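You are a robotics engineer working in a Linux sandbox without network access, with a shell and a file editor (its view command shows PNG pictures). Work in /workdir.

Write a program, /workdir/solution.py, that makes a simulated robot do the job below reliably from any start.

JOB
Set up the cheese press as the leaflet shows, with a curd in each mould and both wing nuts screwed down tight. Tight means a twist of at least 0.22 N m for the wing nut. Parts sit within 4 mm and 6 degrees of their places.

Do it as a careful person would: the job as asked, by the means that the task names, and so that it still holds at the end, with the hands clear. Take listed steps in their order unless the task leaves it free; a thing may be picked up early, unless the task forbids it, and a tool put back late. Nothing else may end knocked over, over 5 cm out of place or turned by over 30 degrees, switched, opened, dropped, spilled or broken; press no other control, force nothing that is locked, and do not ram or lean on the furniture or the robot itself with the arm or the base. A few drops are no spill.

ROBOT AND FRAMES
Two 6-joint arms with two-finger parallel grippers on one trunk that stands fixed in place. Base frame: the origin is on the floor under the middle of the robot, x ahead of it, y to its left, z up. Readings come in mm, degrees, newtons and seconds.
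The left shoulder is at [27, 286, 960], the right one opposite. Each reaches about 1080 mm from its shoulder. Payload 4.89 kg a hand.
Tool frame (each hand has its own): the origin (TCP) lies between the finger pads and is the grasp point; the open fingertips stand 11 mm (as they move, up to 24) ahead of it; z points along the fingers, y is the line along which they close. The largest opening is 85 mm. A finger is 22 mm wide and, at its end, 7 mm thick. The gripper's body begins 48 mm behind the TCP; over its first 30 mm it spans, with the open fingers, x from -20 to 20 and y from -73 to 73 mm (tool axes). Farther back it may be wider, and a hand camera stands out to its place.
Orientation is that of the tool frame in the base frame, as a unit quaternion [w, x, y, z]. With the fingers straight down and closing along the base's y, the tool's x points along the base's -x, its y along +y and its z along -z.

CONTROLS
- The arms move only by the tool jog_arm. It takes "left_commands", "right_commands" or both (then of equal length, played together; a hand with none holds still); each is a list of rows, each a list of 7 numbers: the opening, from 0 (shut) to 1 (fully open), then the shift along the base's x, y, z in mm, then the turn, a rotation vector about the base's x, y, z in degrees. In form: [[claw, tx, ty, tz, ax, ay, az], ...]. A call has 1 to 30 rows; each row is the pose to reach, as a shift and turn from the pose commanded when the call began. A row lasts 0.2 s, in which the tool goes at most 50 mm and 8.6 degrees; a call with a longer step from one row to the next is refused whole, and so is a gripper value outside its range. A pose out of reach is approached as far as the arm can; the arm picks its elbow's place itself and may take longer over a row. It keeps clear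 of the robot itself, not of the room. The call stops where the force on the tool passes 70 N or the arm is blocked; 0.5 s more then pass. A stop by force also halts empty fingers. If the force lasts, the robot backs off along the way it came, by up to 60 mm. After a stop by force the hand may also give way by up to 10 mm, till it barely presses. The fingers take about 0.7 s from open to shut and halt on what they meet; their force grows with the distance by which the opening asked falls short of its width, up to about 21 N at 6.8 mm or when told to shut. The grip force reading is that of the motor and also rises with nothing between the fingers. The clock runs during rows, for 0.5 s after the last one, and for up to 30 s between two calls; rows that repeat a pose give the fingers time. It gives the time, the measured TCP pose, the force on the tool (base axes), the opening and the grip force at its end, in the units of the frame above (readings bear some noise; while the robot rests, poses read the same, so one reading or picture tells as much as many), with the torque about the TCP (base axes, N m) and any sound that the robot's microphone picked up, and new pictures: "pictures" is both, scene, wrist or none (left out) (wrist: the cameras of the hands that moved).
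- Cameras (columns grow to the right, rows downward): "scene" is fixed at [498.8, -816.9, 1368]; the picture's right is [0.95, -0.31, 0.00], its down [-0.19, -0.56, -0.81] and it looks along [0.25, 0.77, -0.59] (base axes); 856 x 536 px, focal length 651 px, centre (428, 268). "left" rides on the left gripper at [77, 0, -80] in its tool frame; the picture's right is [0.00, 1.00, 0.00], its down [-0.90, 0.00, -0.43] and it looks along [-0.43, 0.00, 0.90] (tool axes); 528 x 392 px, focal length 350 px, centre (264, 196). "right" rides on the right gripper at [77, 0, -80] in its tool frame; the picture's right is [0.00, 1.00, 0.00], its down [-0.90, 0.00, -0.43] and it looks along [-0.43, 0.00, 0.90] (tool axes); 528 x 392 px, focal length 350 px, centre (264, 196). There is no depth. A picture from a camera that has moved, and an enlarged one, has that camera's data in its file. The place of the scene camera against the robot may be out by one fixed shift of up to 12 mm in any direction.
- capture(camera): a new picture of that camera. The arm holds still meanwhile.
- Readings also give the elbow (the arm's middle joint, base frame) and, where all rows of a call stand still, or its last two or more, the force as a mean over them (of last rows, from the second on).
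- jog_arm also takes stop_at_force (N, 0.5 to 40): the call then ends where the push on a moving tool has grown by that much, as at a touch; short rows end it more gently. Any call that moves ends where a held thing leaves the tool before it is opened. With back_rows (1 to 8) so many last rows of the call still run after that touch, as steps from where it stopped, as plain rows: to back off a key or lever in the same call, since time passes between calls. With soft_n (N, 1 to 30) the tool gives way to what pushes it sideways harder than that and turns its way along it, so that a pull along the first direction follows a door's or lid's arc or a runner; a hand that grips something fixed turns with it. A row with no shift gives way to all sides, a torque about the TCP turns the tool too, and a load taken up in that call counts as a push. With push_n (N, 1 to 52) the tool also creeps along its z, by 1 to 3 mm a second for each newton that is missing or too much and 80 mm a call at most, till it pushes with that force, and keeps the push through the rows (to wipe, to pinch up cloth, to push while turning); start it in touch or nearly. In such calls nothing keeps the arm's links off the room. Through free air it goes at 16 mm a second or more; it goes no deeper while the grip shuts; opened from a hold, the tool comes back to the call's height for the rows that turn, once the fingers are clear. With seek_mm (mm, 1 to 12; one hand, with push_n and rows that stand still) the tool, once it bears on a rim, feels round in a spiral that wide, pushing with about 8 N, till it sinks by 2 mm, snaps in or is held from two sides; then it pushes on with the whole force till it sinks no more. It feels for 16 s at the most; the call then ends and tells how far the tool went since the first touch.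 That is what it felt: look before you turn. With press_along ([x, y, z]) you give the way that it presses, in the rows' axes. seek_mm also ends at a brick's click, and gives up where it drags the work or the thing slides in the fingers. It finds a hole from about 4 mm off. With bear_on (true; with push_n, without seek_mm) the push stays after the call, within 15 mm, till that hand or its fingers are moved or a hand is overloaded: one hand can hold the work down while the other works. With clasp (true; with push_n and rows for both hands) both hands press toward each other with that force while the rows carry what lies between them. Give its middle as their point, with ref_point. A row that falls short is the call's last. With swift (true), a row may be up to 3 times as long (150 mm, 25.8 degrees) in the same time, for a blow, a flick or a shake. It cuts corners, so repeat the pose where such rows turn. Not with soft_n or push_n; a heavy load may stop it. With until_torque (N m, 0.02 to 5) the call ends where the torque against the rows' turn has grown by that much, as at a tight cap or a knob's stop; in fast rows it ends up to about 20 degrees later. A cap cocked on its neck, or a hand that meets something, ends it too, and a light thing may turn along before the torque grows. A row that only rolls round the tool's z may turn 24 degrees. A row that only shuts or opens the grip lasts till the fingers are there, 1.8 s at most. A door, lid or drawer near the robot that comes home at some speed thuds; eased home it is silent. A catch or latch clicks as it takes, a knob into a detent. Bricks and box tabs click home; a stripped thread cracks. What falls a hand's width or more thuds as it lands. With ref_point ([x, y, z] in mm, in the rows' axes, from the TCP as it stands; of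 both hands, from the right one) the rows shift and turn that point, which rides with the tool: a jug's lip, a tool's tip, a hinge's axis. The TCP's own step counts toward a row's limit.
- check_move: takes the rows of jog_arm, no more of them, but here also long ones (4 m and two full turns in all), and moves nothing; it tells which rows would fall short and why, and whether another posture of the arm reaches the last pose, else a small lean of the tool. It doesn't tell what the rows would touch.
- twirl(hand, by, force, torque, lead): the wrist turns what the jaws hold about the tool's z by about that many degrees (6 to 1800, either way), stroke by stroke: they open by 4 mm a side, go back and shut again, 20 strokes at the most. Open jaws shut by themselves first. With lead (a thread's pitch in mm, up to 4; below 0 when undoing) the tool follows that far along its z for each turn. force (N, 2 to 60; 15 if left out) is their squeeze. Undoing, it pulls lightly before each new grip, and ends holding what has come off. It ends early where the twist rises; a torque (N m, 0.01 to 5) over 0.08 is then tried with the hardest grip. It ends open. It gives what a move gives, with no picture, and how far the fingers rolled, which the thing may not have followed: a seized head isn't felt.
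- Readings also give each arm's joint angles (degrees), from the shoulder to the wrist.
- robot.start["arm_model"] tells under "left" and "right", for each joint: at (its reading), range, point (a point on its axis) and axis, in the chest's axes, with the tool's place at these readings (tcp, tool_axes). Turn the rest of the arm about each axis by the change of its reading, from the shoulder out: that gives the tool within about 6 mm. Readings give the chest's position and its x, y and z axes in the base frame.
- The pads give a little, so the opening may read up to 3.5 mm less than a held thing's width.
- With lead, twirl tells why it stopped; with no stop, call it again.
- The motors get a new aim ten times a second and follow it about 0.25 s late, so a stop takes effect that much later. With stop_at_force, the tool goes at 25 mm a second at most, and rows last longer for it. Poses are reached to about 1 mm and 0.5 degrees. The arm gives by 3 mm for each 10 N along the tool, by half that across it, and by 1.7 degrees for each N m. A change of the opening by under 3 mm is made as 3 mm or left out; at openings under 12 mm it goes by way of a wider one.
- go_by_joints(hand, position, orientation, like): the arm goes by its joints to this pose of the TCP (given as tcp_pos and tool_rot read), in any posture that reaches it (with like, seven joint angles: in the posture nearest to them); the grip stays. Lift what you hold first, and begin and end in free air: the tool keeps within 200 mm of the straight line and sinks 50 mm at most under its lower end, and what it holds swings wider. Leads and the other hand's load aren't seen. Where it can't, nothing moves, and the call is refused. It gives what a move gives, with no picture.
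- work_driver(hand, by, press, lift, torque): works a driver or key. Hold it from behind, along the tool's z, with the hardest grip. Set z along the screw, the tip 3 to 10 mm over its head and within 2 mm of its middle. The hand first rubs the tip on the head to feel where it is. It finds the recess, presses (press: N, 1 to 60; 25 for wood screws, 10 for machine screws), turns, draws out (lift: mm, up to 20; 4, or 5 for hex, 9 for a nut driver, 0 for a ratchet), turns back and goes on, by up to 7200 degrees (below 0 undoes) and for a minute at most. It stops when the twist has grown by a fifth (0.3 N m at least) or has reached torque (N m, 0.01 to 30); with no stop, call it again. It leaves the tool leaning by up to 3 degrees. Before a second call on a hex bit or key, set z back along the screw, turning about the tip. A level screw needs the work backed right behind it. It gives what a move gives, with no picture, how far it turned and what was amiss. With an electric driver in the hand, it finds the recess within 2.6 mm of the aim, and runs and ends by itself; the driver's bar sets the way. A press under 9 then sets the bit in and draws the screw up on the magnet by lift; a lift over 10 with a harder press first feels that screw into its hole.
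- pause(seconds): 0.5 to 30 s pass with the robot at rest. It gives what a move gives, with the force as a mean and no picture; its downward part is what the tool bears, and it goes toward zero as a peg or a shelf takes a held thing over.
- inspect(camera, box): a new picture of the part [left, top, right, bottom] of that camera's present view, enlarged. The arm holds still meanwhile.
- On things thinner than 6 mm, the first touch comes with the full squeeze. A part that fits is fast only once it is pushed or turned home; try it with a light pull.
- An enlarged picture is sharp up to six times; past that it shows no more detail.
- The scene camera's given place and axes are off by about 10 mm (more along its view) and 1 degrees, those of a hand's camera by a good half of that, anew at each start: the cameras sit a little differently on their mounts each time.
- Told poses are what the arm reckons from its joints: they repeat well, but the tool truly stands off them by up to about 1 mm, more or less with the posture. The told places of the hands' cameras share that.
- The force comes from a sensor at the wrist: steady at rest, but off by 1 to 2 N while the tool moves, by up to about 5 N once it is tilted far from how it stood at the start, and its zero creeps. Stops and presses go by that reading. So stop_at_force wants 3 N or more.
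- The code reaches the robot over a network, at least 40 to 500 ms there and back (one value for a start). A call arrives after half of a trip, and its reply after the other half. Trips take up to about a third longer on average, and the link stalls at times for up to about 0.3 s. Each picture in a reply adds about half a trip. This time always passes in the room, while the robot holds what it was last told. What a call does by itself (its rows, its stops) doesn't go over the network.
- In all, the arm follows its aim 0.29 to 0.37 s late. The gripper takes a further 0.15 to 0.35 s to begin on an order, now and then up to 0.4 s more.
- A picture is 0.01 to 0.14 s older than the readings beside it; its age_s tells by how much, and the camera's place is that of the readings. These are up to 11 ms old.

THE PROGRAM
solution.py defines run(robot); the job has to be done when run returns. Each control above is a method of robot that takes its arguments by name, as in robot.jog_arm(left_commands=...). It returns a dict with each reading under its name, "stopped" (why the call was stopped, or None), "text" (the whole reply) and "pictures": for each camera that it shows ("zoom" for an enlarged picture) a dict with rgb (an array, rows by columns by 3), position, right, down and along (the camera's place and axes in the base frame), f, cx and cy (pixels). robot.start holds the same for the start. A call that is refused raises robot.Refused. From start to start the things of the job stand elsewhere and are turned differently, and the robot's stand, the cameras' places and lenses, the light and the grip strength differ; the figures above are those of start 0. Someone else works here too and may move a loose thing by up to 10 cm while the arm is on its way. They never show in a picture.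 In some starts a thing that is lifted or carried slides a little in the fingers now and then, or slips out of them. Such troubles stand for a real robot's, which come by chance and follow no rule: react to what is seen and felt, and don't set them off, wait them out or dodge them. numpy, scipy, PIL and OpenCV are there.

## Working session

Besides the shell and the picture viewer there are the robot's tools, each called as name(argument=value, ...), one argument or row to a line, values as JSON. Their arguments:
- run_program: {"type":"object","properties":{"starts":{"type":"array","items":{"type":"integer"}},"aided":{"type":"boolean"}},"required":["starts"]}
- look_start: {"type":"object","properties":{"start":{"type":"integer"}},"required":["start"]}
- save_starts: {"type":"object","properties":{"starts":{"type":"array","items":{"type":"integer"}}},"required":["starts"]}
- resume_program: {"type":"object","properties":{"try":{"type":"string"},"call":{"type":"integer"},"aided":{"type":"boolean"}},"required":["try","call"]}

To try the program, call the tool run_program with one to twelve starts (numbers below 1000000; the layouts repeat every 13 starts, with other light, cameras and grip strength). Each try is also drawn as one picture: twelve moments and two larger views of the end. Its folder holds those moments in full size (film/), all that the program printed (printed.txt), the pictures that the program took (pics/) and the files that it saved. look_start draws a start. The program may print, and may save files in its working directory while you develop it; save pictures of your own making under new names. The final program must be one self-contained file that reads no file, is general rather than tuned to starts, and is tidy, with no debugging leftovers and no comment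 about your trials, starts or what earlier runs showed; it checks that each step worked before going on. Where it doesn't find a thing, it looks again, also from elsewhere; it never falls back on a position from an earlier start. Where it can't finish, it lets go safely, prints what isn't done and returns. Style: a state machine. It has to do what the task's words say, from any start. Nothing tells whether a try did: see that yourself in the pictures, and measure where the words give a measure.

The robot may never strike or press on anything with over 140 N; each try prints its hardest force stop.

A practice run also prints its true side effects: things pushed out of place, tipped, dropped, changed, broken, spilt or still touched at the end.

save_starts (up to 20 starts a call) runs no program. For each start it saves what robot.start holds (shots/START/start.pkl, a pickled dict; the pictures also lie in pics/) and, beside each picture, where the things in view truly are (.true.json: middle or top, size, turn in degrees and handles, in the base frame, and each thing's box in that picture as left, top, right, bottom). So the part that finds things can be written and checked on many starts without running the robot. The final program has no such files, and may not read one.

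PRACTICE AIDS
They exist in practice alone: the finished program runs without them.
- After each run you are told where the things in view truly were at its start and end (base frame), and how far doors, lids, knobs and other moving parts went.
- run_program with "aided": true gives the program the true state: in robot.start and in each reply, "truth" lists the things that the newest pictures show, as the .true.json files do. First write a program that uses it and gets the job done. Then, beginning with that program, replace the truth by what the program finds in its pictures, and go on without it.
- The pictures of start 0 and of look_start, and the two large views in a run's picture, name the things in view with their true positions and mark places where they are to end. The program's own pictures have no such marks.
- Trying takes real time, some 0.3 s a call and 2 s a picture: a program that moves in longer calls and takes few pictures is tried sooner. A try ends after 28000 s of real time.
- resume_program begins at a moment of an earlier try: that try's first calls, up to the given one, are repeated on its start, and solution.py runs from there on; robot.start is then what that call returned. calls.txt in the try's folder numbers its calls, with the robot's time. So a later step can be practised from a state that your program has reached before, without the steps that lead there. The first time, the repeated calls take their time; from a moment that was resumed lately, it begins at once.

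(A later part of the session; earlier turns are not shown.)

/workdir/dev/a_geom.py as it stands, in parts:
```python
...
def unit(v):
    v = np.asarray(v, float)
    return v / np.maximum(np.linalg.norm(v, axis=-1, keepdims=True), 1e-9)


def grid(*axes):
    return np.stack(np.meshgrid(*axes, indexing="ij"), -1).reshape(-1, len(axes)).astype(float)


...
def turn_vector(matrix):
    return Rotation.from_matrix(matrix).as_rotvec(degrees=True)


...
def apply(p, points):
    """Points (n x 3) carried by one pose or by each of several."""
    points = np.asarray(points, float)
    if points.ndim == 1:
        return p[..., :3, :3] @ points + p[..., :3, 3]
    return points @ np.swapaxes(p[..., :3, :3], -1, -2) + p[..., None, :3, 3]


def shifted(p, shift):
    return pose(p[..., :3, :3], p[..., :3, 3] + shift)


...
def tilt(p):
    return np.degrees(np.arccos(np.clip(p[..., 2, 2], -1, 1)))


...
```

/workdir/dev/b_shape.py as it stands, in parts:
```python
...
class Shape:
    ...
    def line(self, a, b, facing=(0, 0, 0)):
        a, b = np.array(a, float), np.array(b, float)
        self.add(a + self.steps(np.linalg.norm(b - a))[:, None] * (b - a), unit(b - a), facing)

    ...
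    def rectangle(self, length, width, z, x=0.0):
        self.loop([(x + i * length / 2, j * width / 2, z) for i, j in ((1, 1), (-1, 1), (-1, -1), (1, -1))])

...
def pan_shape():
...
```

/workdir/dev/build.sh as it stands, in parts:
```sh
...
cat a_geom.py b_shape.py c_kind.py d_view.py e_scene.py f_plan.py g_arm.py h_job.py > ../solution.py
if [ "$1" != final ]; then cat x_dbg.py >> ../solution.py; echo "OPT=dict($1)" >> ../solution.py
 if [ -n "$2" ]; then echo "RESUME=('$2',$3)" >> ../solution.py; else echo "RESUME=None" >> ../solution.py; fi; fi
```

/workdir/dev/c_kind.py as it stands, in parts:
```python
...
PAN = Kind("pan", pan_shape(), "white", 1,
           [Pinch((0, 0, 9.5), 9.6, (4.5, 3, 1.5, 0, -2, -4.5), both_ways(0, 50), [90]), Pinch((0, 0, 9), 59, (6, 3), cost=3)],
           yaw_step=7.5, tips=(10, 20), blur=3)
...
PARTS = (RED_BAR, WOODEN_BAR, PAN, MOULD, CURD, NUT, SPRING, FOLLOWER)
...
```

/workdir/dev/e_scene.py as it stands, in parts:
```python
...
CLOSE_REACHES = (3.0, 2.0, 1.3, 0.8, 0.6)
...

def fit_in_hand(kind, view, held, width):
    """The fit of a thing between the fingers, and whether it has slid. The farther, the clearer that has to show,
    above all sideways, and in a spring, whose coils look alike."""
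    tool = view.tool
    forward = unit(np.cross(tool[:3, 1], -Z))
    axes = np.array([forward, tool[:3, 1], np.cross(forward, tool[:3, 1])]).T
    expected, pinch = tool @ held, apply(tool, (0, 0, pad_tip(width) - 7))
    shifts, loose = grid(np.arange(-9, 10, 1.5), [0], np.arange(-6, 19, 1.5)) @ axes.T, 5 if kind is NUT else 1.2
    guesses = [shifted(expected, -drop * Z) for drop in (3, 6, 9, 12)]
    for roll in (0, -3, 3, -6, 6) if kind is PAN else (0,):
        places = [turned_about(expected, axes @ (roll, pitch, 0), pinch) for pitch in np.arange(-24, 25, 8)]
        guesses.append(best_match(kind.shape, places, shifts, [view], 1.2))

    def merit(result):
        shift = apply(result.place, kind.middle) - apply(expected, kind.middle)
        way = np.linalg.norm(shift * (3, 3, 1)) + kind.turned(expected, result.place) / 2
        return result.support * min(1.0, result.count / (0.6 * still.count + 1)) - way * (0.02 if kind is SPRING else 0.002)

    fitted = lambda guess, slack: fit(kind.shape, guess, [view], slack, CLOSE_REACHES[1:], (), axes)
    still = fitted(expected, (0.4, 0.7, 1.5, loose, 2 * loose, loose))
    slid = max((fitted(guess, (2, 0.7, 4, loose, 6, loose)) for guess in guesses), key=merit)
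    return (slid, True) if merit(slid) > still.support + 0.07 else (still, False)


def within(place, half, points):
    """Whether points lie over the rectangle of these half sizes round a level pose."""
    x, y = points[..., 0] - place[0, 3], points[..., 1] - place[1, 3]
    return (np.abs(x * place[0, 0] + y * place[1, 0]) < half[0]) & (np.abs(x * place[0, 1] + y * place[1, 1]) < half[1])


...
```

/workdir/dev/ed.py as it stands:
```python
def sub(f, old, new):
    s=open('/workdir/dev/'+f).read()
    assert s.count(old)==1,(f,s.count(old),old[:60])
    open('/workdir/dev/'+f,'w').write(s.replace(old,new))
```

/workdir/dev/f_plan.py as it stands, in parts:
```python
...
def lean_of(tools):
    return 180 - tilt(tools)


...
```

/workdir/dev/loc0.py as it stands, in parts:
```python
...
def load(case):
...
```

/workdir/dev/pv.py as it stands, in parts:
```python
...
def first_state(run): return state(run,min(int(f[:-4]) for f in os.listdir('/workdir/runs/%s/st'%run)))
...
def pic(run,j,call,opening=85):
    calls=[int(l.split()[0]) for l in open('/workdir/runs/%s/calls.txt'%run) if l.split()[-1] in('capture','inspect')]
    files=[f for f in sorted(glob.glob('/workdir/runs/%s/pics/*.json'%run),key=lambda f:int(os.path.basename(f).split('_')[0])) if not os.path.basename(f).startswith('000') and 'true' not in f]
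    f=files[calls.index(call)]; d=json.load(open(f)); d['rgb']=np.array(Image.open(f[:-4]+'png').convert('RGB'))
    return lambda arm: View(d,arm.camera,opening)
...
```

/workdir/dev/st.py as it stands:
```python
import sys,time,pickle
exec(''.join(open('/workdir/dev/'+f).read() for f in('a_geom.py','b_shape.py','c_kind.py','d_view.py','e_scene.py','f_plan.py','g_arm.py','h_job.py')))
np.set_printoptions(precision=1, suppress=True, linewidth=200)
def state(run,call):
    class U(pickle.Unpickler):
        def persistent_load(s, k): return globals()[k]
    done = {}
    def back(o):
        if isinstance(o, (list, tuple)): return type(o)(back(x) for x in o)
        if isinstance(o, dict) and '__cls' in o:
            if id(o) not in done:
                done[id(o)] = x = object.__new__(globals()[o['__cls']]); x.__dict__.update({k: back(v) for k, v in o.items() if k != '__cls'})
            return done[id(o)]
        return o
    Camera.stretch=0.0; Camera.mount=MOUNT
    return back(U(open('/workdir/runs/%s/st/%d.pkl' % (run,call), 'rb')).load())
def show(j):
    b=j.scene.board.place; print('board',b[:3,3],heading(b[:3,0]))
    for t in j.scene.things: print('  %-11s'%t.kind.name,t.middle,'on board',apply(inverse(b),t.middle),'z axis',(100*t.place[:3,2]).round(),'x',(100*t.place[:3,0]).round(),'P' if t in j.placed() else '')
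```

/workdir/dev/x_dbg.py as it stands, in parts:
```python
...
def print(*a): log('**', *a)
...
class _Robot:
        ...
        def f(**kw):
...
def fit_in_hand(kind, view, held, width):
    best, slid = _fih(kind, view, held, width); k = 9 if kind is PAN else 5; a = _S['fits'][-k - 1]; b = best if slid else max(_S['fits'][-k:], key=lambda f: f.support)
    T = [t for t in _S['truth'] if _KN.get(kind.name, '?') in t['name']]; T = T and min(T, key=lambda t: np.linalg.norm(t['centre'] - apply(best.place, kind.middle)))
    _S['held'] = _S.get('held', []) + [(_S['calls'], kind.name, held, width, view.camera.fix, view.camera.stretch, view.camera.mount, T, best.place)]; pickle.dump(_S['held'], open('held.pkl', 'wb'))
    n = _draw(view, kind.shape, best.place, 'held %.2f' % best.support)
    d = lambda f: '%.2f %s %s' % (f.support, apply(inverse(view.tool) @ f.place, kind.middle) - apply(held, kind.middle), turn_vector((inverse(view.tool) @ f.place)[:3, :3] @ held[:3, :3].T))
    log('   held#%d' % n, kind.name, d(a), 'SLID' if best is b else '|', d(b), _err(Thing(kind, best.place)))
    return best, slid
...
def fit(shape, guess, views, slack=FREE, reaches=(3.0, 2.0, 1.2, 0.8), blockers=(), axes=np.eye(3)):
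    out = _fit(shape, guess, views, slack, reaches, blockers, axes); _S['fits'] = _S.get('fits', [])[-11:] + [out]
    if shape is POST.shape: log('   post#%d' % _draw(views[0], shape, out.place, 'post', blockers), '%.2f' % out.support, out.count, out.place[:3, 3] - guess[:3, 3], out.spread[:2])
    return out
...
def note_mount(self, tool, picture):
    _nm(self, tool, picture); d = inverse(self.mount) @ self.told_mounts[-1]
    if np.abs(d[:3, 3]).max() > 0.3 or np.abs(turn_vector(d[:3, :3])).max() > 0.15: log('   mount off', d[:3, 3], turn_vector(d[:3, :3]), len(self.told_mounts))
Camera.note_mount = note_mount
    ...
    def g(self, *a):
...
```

View /tmp/m.png

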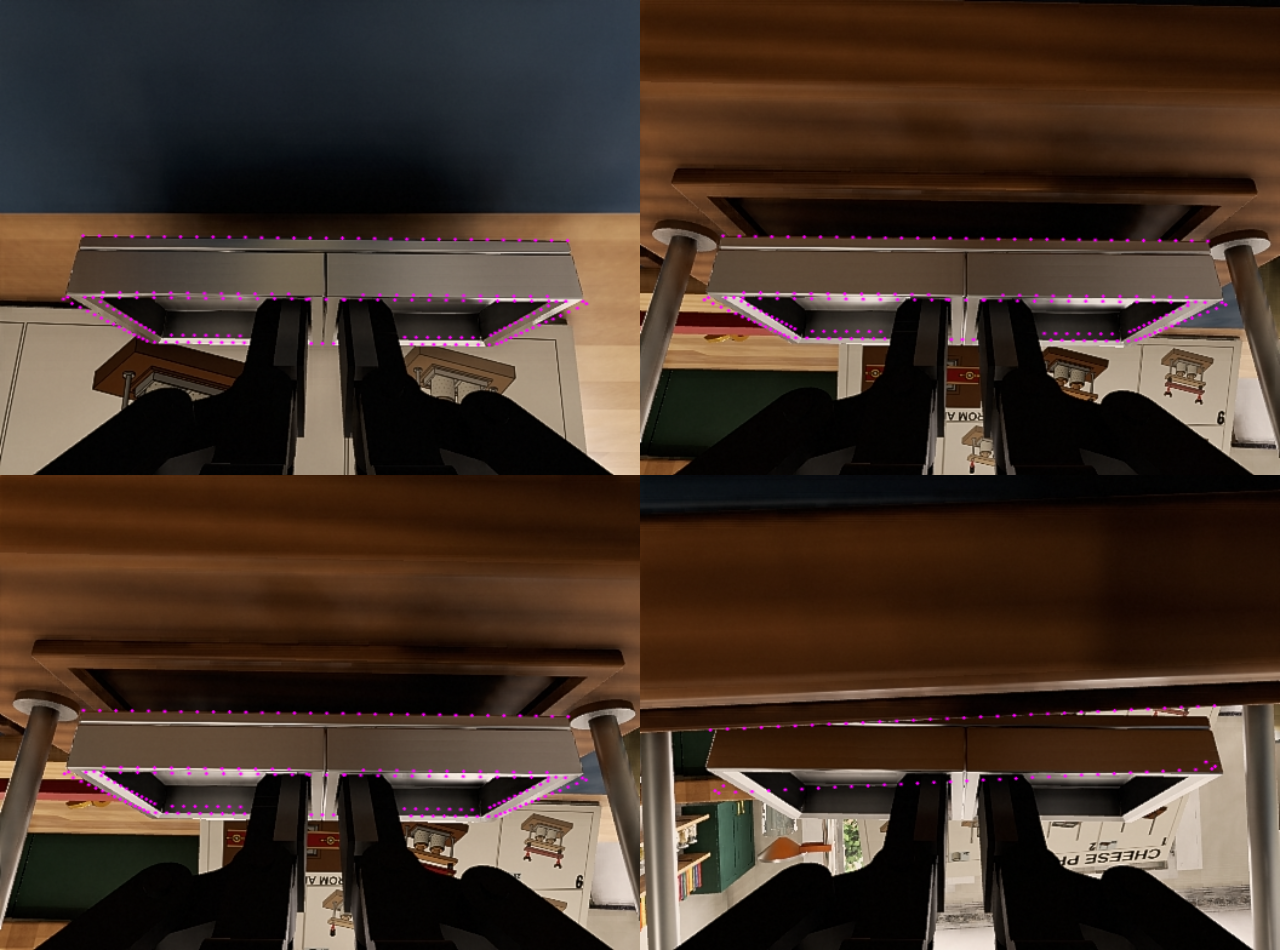

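```bash
cd /workdir/dev; cat > t11.py <<'E'
exec(open('pv.py').read())
import copy
def variant(zs,corners,half=(125.2,58.9)):
    k=copy.copy(PAN); k.shape=pan_shape()
    for z in zs: k.shape.rectangle(*half,z)
    k.shape.spacing=2
    for x,y,_ in grid((-62.6,62.6),(-29.45,29.45),[0]) if corners else (): k.shape.line((x,y,1),(x,y,16))
    return k
V=[PAN,variant([0.5],0),variant([0.5],1),variant([],1)]
P0=PAN
for run in sorted(os.path.basename(d) for d in glob.glob('../runs/032_*')):
    j=first_state(run); H=pickle.load(open('../runs/%s/held.pkl'%run,'rb'))
    for call,name,held,width,fix,stretch,mount,T,place in H:
        if name!='pan' or call==82: continue
        arm=j.arms[0]; arm.camera.fix,arm.camera.stretch,arm.camera.mount=fix,stretch,mount
        v=pic(run,j,call,width)(arm); s='%s %d lean %.0f '%(run[-2:],call,lean_of(v.tool))
        tool=v.tool; forward = unit(np.cross(tool[:3, 1], -Z)); axes = np.array([forward, tool[:3, 1], np.cross(forward, tool[:3, 1])]).T
        for k in V:
            b=max((fit(k.shape,shifted(tool@held,d*forward),[v],(2,.7,1.5,1.2,3,1.2),CLOSE_REACHES[1:],(),axes) for d in (-3,0,3)),key=lambda f:f.support)
            s+=' | %.2f %s %.0f/%d'%(b.support,apply(b.place,P0.middle)-T['centre'],tilt(b.place),T['tilt'])
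        print(s)
E
OMP_NUM_THREADS=1 python3 t11.py
```

```text
29 64 lean 0  | 0.85 [ 0.3  0.  -0.4] 0/0 | 0.73 [ 1.9 -0.1 -0.5] 2/0 | 0.78 [ 0.5 -0.  -0.4] 0/0 | 0.82 [ 0.4 -0.  -0.4] 0/0
29 68 lean 1  | 0.82 [-0.2 -0.1  0.4] 1/0 | 0.84 [-0.1 -0.1  0.4] 0/0 | 0.79 [-0.1 -0.1  0.4] 0/0 | 0.77 [-0.2 -0.1  0.5] 1/0
41 65 lean 4  | 0.59 [ 0.2 -0.7  0.4] 3/3 | 0.62 [-0.2 -2.6  0.5] 4/3 | 0.61 [ 0.2 -1.   0.4] 3/3 | 0.61 [ 0.2 -0.8  0.4] 3/3
41 69 lean 6  | 0.89 [-0.1 -0.5  1.1] 0/0 | 0.90 [-0.3 -0.7  1.1] 1/0 | 0.88 [-0.3 -0.7  1.1] 1/0 | 0.86 [-0.1 -0.5  1.1] 0/0
44 77 lean 10  | 0.79 [-0.4 -0.1 -0.2] 1/0 | 0.75 [ 0.4  0.4 -0.2] 0/0 | 0.74 [ 0.5  0.3 -0.2] 0/0 | 0.76 [ 0.8  0.4 -0.2] 0/0
44 81 lean 10  | 0.76 [ 0.  -0.2 -0.5] 0/0 | 0.78 [ 0.4 -0.3 -0.4] 1/0 | 0.73 [ 0.5 -0.3 -0.5] 1/0 | 0.68 [ 0.2 -0.3 -0.5] 1/0
45 69 lean 20  | 0.84 [ 0.7 -0.5 -0.3] 19/19 | 0.84 [ 0.3 -0.4 -0.2] 19/19 | 0.83 [-0.2 -0.4  0.1] 19/19 | 0.81 [-0.2 -0.4  0.1] 19/19
45 73 lean 39  | 0.87 [2.  0.2 0.1] 0/0 | 0.84 [1.1 0.2 0.1] 1/0 | 0.83 [0.9 0.3 0.1] 1/0 | 0.81 [1.  0.3 0.1] 1/0
45 79 lean 41  | 0.88 [2.2 0.3 0.5] 2/2 | 0.87 [1.4 0.3 0.4] 2/2 | 0.84 [1.2 0.2 0.4] 2/2 | 0.82 [1.5 0.4 0.4] 2/2
45 128 lean 5  | 0.85 [-0.6 -0.  -0.4] 5/5 | 0.85 [-0.3  0.  -0.5] 6/5 | 0.83 [-0.3  0.1 -0.5] 6/5 | 0.84 [-0.4  0.1 -0.6] 5/5
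45 131 lean 0  | 0.87 [-0.4 -0.3  0.2] 0/0 | 0.88 [-0.1 -0.3  0.1] 1/0 | 0.84 [-0.2 -0.3  0.1] 1/0 | 0.82 [-0.3 -0.3  0.1] 0/0
46 66 lean 0  | 0.88 [-0.5 -0.2 -0.7] 0/0 | 0.86 [-0.6  0.3 -0.9] 1/0 | 0.87 [-0.6  0.3 -0.9] 1/0 | 0.89 [-0.5  0.2 -0.9] 0/0
46 70 lean 0  | 0.91 [ 0.1 -0.4 -1.1] 0/0 | 0.90 [-0.3 -0.6 -1.2] 1/0 | 0.86 [-0.3 -0.7 -1.2] 1/0 | 0.85 [-0.  -0.5 -1.1] 0/0
48 67 lean 0  | 0.85 [-0.4 -0.  -0.8] 0/0 | 0.79 [-0.3  0.  -0.9] 0/0 | 0.78 [-0.2  0.2 -1.1] 0/0 | 0.83 [-0.2  0.2 -1.1] 0/0
48 71 lean 0  | 0.85 [ 0.4  0.7 -0.9] 0/0 | 0.84 [ 0.1  0.6 -1. ] 1/0 | 0.77 [-0.   0.5 -1.3] 1/0 | 0.79 [ 0.3  0.7 -1. ] 0/0
```

```bash
cd /workdir/dev; cat > t12.py <<'E'
exec(open('pv.py').read())
src=open('e_scene.py').read(); f=src[src.index('def fit_in_hand'):src.index('def within')]
exec(f.replace('def fit_in_hand','def fit2').replace("for drop in (3, 6, 9, 12)]","for drop in (3, 6, 9, 12)] + [shifted(expected, way * forward) for way in (-3, 3)]"))
K={k.name:k for k in PARTS}; E={}
for run in sorted(os.path.basename(d) for d in glob.glob('../runs/%s*'%sys.argv[1])):
    j=first_state(run); H=pickle.load(open('../runs/%s/held.pkl'%run,'rb'))
    for call,name,held,width,fix,stretch,mount,T,place in H:
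        if not T: continue
        arm=j.arms[0]; arm.camera.fix,arm.camera.stretch,arm.camera.mount=fix,stretch,mount
        v=pic(run,j,call,width)(arm); k=K[name]
        R=[g(k,v,held,width) for g in (fit_in_hand,fit2)]
        e=[np.linalg.norm(apply(p,k.middle)-T['centre']) for p in (place,R[0][0].place,R[1][0].place)]
        E.setdefault(name,[]).append(e)
        if max(e)-min(e)>.3 or max(e)>2.5: print(run,call,name,np.round(e,1),['%.2f%s'%(r[0].support,'S'*r[1]) for r in R])
for n in E: print(n,len(E[n]),np.mean(E[n],0).round(2))
E
OMP_NUM_THREADS=1 python3 t12.py 032
```

```text
032_start29 371 wing nut [4.3 4.3 4.3] ['0.67S', '0.67S']
032_start41 65 pan [1.  0.6 0.6] ['0.90S', '0.90S']
032_start45 69 pan [2.7 2.7 1.2] ['0.64', '0.84S']
032_start45 79 pan [5.6 2.  2.3] ['0.62', '0.88S']
032_start45 82 pan [18.9 18.9 18.9] ['0.60S', '0.60S']
032_start48 156 curd [0.9 0.9 1.7] ['0.70', '0.82S']
032_start48 268 spring [2.5 2.5 2.5] ['0.66', '0.66']
032_start48 272 spring [2.7 2.7 2.7] ['0.75', '0.75']
pan 16 [2.4 2.2 2.1]
mould 34 [0.9 0.9 0.9]
curd 30 [0.9 0.9 0.9]
follower 27 [0.9 0.9 0.9]
wooden bar 16 [0.8 0.8 0.8]
spring 28 [1.2 1.2 1.2]
red bar 12 [0.6 0.6 0.6]
wing nut 39 [1.1 1.1 1.1]
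```

```bash
cd /workdir/dev; python3 - <<'E'
from ed import sub
sub('e_scene.py',"for drop in (3, 6, 9, 12)]","for drop in (3, 6, 9, 12)] + [shifted(expected, way * forward) for way in (-3, 3)]")
sub('x_dbg.py',"k = 9 if kind is PAN else 5","k = 11 if kind is PAN else 7")
sub('x_dbg.py',"_S.get('fits', [])[-11:]","_S.get('fits', [])[-14:]")
sub('x_dbg.py',"> 0.3 or np.abs(turn_vector(d[:3, :3])).max() > 0.15","> 1.2 or np.abs(turn_vector(d[:3, :3])).max() > 0.4")
E
cd ../runs; awk -F'[[ ]' '$2>=200 && $2<=250' 032_start41/log.txt | cut -c1-170; echo;  awk -F'[[ ]' '$2>=222 && $2<=245' 032_start46/log.txt | cut -c1-170
```

```text
[200 432s]    fit#74 wooden bar 0.82/0.95 moved [-0.3 -0.2  0.5] 0.0 tilt 0.0 z 9.2 ERR [ 0.3 -1.   0.2] tilt 0
[200 432s]    fit#75 wooden bar 0.84/0.89 moved [-0.1 -0.1  0.1] 0.0 tilt 0.0 z 8.7 ERR [ 0.5 -1.  -0.3] tilt 0
[201 436s]    feel left None [0.8 0.4 0.3]
[202 437s]    fingers 0 36.0 N 44.2 Tz 0.03 [0.8 0.1 0.5]
[203 439s] CARRY wooden bar [ 820.5 -210.   757.7]
[204 439s]    held#76 wooden bar 0.97 [-0.1  0.1 -0.3] [ 0.   0.2 -0.3] | 0.98 [-0.3  0.1 -0.6] [ 0.   0.  -0.3] ERR [ 0.1 -0.7  0.5] tilt 0
[205 446s] FIT_IN wooden bar [ 821.1 -209.7  782.5]
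[206 446s]    fit#77 base 0.78/0.90 moved [ 1.2  0.7 -0. ] 0.2 tilt 0.0 z 0.0 ERR [ 0.9 -0.1 -0. ] tilt 0
[207 446s]    held#78 wooden bar 0.92 [-0.1  0.1 -0.3] [ 0.   0.2 -0.3] | 0.93 [-0.3  0.1 -0.4] [ 0.   0.1 -0.3] ERR [0.1 0.5 0.2] tilt 0
[207 446s]    post#79 0.89 74 [ 0.  -0.1 -0. ] [0.4 0.2]
[210 456s]    feel left 3.2 [ 0.3 -0.5  2.2]
[211 458s]    fingers 50 50.0 N 0.0 Tz -0.01 [ 0.  -0.3  1.1]
[212 460s] CHECK_FITTED wooden bar [760.9  35.8 867. ]
[213 460s]    fit#80 wooden bar 0.82/0.93 moved [0.4 0.2 0.3] 0.1 tilt 0.1 z 118.3 ERR [0.3 0.1 0.3] tilt 0
[213 460s] CHECK_AGAIN wooden bar [760.9  35.8 867. ]
[218 472s]    fit#81 wooden bar 0.81/0.87 moved [0.1 0.1 0.9] 2.8 tilt 2.8 z 118.9 ERR [-0.  -0.1  0.8] tilt 0
[218 472s]    pin#82 wooden bar 0.87/0.94 moved [0.4 0.3 0.7] 6.7 tilt 6.7 z 118.8 ERR [0.3 0.2 0.7] tilt 0
[219 472s]    fit#83 base 0.81/0.81 moved [-0.9 -0.3  0. ] 0.2 tilt 0.0 z 0.0 ERR [-0.1 -0.3 -0. ] tilt 0
[219 472s] ** The wooden bar does not sit right.
[219 472s] LOCATE wooden bar [761.3  36.2 867.7]
[223 481s]    fit#84 wooden bar 0.86/0.90 moved [-0.8 -0.7  0.9] 6.3 tilt 0.4 z 119.6 ERR [-0.4 -0.5  1.6] tilt 0
[223 481s]    pin#85 wooden bar 0.85/0.89 moved [-0.8 -0.8  1. ] 6.7 tilt 0.0 z 119.7 ERR [-0.5 -0.6  1.7] tilt 0
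[223 481s] TAKE wooden bar [760.5  35.4 868.7]
[223 481s]    grasp left lean 0 cost 0.0 [747.5  55.6 884.8] 36.0 50.0 0 release lean 0 [747.   55.9 883.1]
[225 486s]    fit#86 wooden bar 0.74/0.96 moved [ 0.1  0.5 -0.1] 0.0 tilt 0.0 z 119.6 ERR [-0.4 -0.   1.6] tilt 0
[225 486s]    fit#87 wooden bar 0.82/0.90 moved [ 0.1  0.2 -0.4] 0.0 tilt 0.0 z 119.3 ERR [-0.4 -0.4  1.3] tilt 0
[226 490s]    feel left None [-0.4  0.6  0. ]
[227 493s]    fingers 0 36.0 N 42.8 Tz -0.01 [-0.4 -0.3  1. ]
[228 495s] CARRY wooden bar [760.6  35.6 868.3]
[229 495s]    held#88 wooden bar 0.84 [ 0.   0.1 -0.2] [ 0.   0.2 -0.1] | 0.88 [ 9.2  0.1 -0.4] [ 0.   0.1 -0.1] ERR [-0.3 -0.5  0.9] tilt 1
[231 503s] FIT_IN wooden bar [760.7  35.5 892.9]
[232 503s]    fit#89 base 0.57/0.88 moved [ 0.3  0.3 -0. ] 0.0 tilt 0.0 z 0.0 ERR [ 0.2 -0.1 -0. ] tilt 0
[233 503s]    held#90 wooden bar 0.85 [-0.   0.2 -0.1] [ 0.   0.4 -0.1] | 0.85 [ 0.   0.2 -0.4] [ 0.   0.2 -0.1] ERR [-0.5 -0.6  1.4] tilt 1
[233 503s]    post#91 0.90 74 [-0.1 -0.  -0. ] [0.3 0.3]
[236 513s]    feel left 4.2 [-0.8  0.2  1.6]
[237 515s]    fingers 50 50.0 N 0.0 Tz 0.00 [-0.6  0.2  0. ]
[238 516s] CHECK_FITTED wooden bar [760.1  35.9 867. ]
[239 516s]    fit#92 wooden bar 0.66/0.91 moved [-0.1  0.1  0.3] 0.1 tilt 0.0 z 118.3 ERR [-1.  -0.   0.3] tilt 0
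[239 516s] CHECK_AGAIN wooden bar [760.1  35.9 867. ]
[243 522s]    fit#93 wooden bar 0.82/0.88 moved [ 0.3 -0.3  1. ] 0.6 tilt 0.6 z 119.0 ERR [-0.6 -0.4  1. ] tilt 0
[243 522s]    pin#94 wooden bar 0.82/0.87 moved [ 0.2 -0.3  1.1] 0.1 tilt 0.0 z 119.1 ERR [-0.7 -0.4  1. ] tilt 0
[244 522s]    fit#95 base 0.81/0.82 moved [-0.4 -0.   0. ] 0.0 tilt 0.0 z 0.0 ERR [-0.2 -0.1 -0. ] tilt 0
[244 522s] LOCATE spring [ 672.  -115.4  756.8]
[249 536s]    fit#96 spring 0.79/0.79 moved [ 0.1 -0.   0.5] 0.2 tilt 0.2 z 1.0 ERR [ 0.1 -0.5  0.3] tilt 0
[249 536s]    pin#97 spring 0.80/0.80 moved [ 0.1 -0.   0.5] 0.0 tilt 0.0 z 1.0 ERR [ 0.1 -0.4  0.3] tilt 0
[249 536s] TAKE spring [ 672.1 -115.4  757.3]
[249 536s]    grasp right lean 0 cost 0.0 [ 672.1 -115.4  778.3] 19.4 33.4 0 release lean 0 [711.3 111.7 909.3]

[222 507s]    feel left None [ 0.  -0.1  0.4]
[223 509s]    fingers 0 36.0 N 40.7 Tz -0.01 [ 0.2 -0.4  0.6]
[224 511s] CARRY wooden bar [ 869.1 -267.9  757.9]
[225 511s]    held#83 wooden bar 0.96 [-0.  -0.  -0.5] [-0.   0.3  0.1] | 0.97 [-0.2 -0.  -0.9] [0.  0.1 0.1] ERR [-0.2  0.  -0.1] tilt 0
[227 520s] FIT_IN wooden bar [ 868.8 -268.   782.9]
[228 520s]    fit#84 base 0.54/0.92 moved [-0.4  0.2  0. ] 0.1 tilt 0.0 z 0.0 ERR [-0.2 -0.  -0.2] tilt 0
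[229 520s]    held#85 wooden bar 0.87 [-0.  -0.  -0.4] [-0.   0.3  0.1] | 0.88 [-0.3 -0.  -0.7] [-0.   0.2  0.1] ERR [-0.  -0.   0.7] tilt 0
[229 520s]    post#86 0.86 74 [ 0.1 -0.   0. ] [0.4 0.2]
[232 530s]    feel left 3.6 [-0.2 -0.1  1.8]
[233 532s]    fingers 50 50.0 N 0.1 Tz 0.01 [-0.2 -0.3  0.5]
[234 533s] CHECK_FITTED wooden bar [809.9 -43.  866.8]
[235 533s]    fit#87 wooden bar 0.86/0.95 moved [-0.2 -0.1  0.3] 0.3 tilt 0.0 z 118.3 ERR [-0.3 -0.1  0.1] tilt 0
[235 533s] CHECK_AGAIN wooden bar [809.9 -43.  866.8]
[239 540s]    fit#88 wooden bar 0.85/0.86 moved [ 0.4 -0.5 -0. ] 4.5 tilt 4.4 z 118.0 ERR [ 0.3 -0.5 -0.2] tilt 0
[239 540s]    pin#89 wooden bar 0.87/0.88 moved [ 0.6 -0.4 -0.3] 6.6 tilt 6.6 z 117.7 ERR [ 0.5 -0.4 -0.5] tilt 0
[240 540s]    fit#90 base 0.83/0.83 moved [ 0.3 -0.5  0. ] 0.1 tilt 0.0 z 0.0 ERR [ 0.1 -0.5 -0.2] tilt 0
[240 540s] ** The wooden bar does not sit right.
[240 540s] LOCATE wooden bar [810.5 -43.4 866.5]
[244 550s]    fit#91 wooden bar 0.85/0.86 moved [-0.1 -0.1  0.1] 0.4 tilt 6.9 z 117.8 ERR [ 0.4 -0.4 -0.4] tilt 0
[244 550s]    pin#92 wooden bar 0.81/0.82 moved [-0.7 -0.4  0.6] 6.6 tilt 0.0 z 118.3 ERR [-0.1 -0.8  0.1] tilt 0
[244 550s] TAKE wooden bar [809.9 -43.8 867.1]
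[244 550s]    grasp right lean 0 cost 0.0 [798.1 -22.9 883.3] 36.0 50.0 0 release lean 0 [821.9 -64.4 883. ]
```

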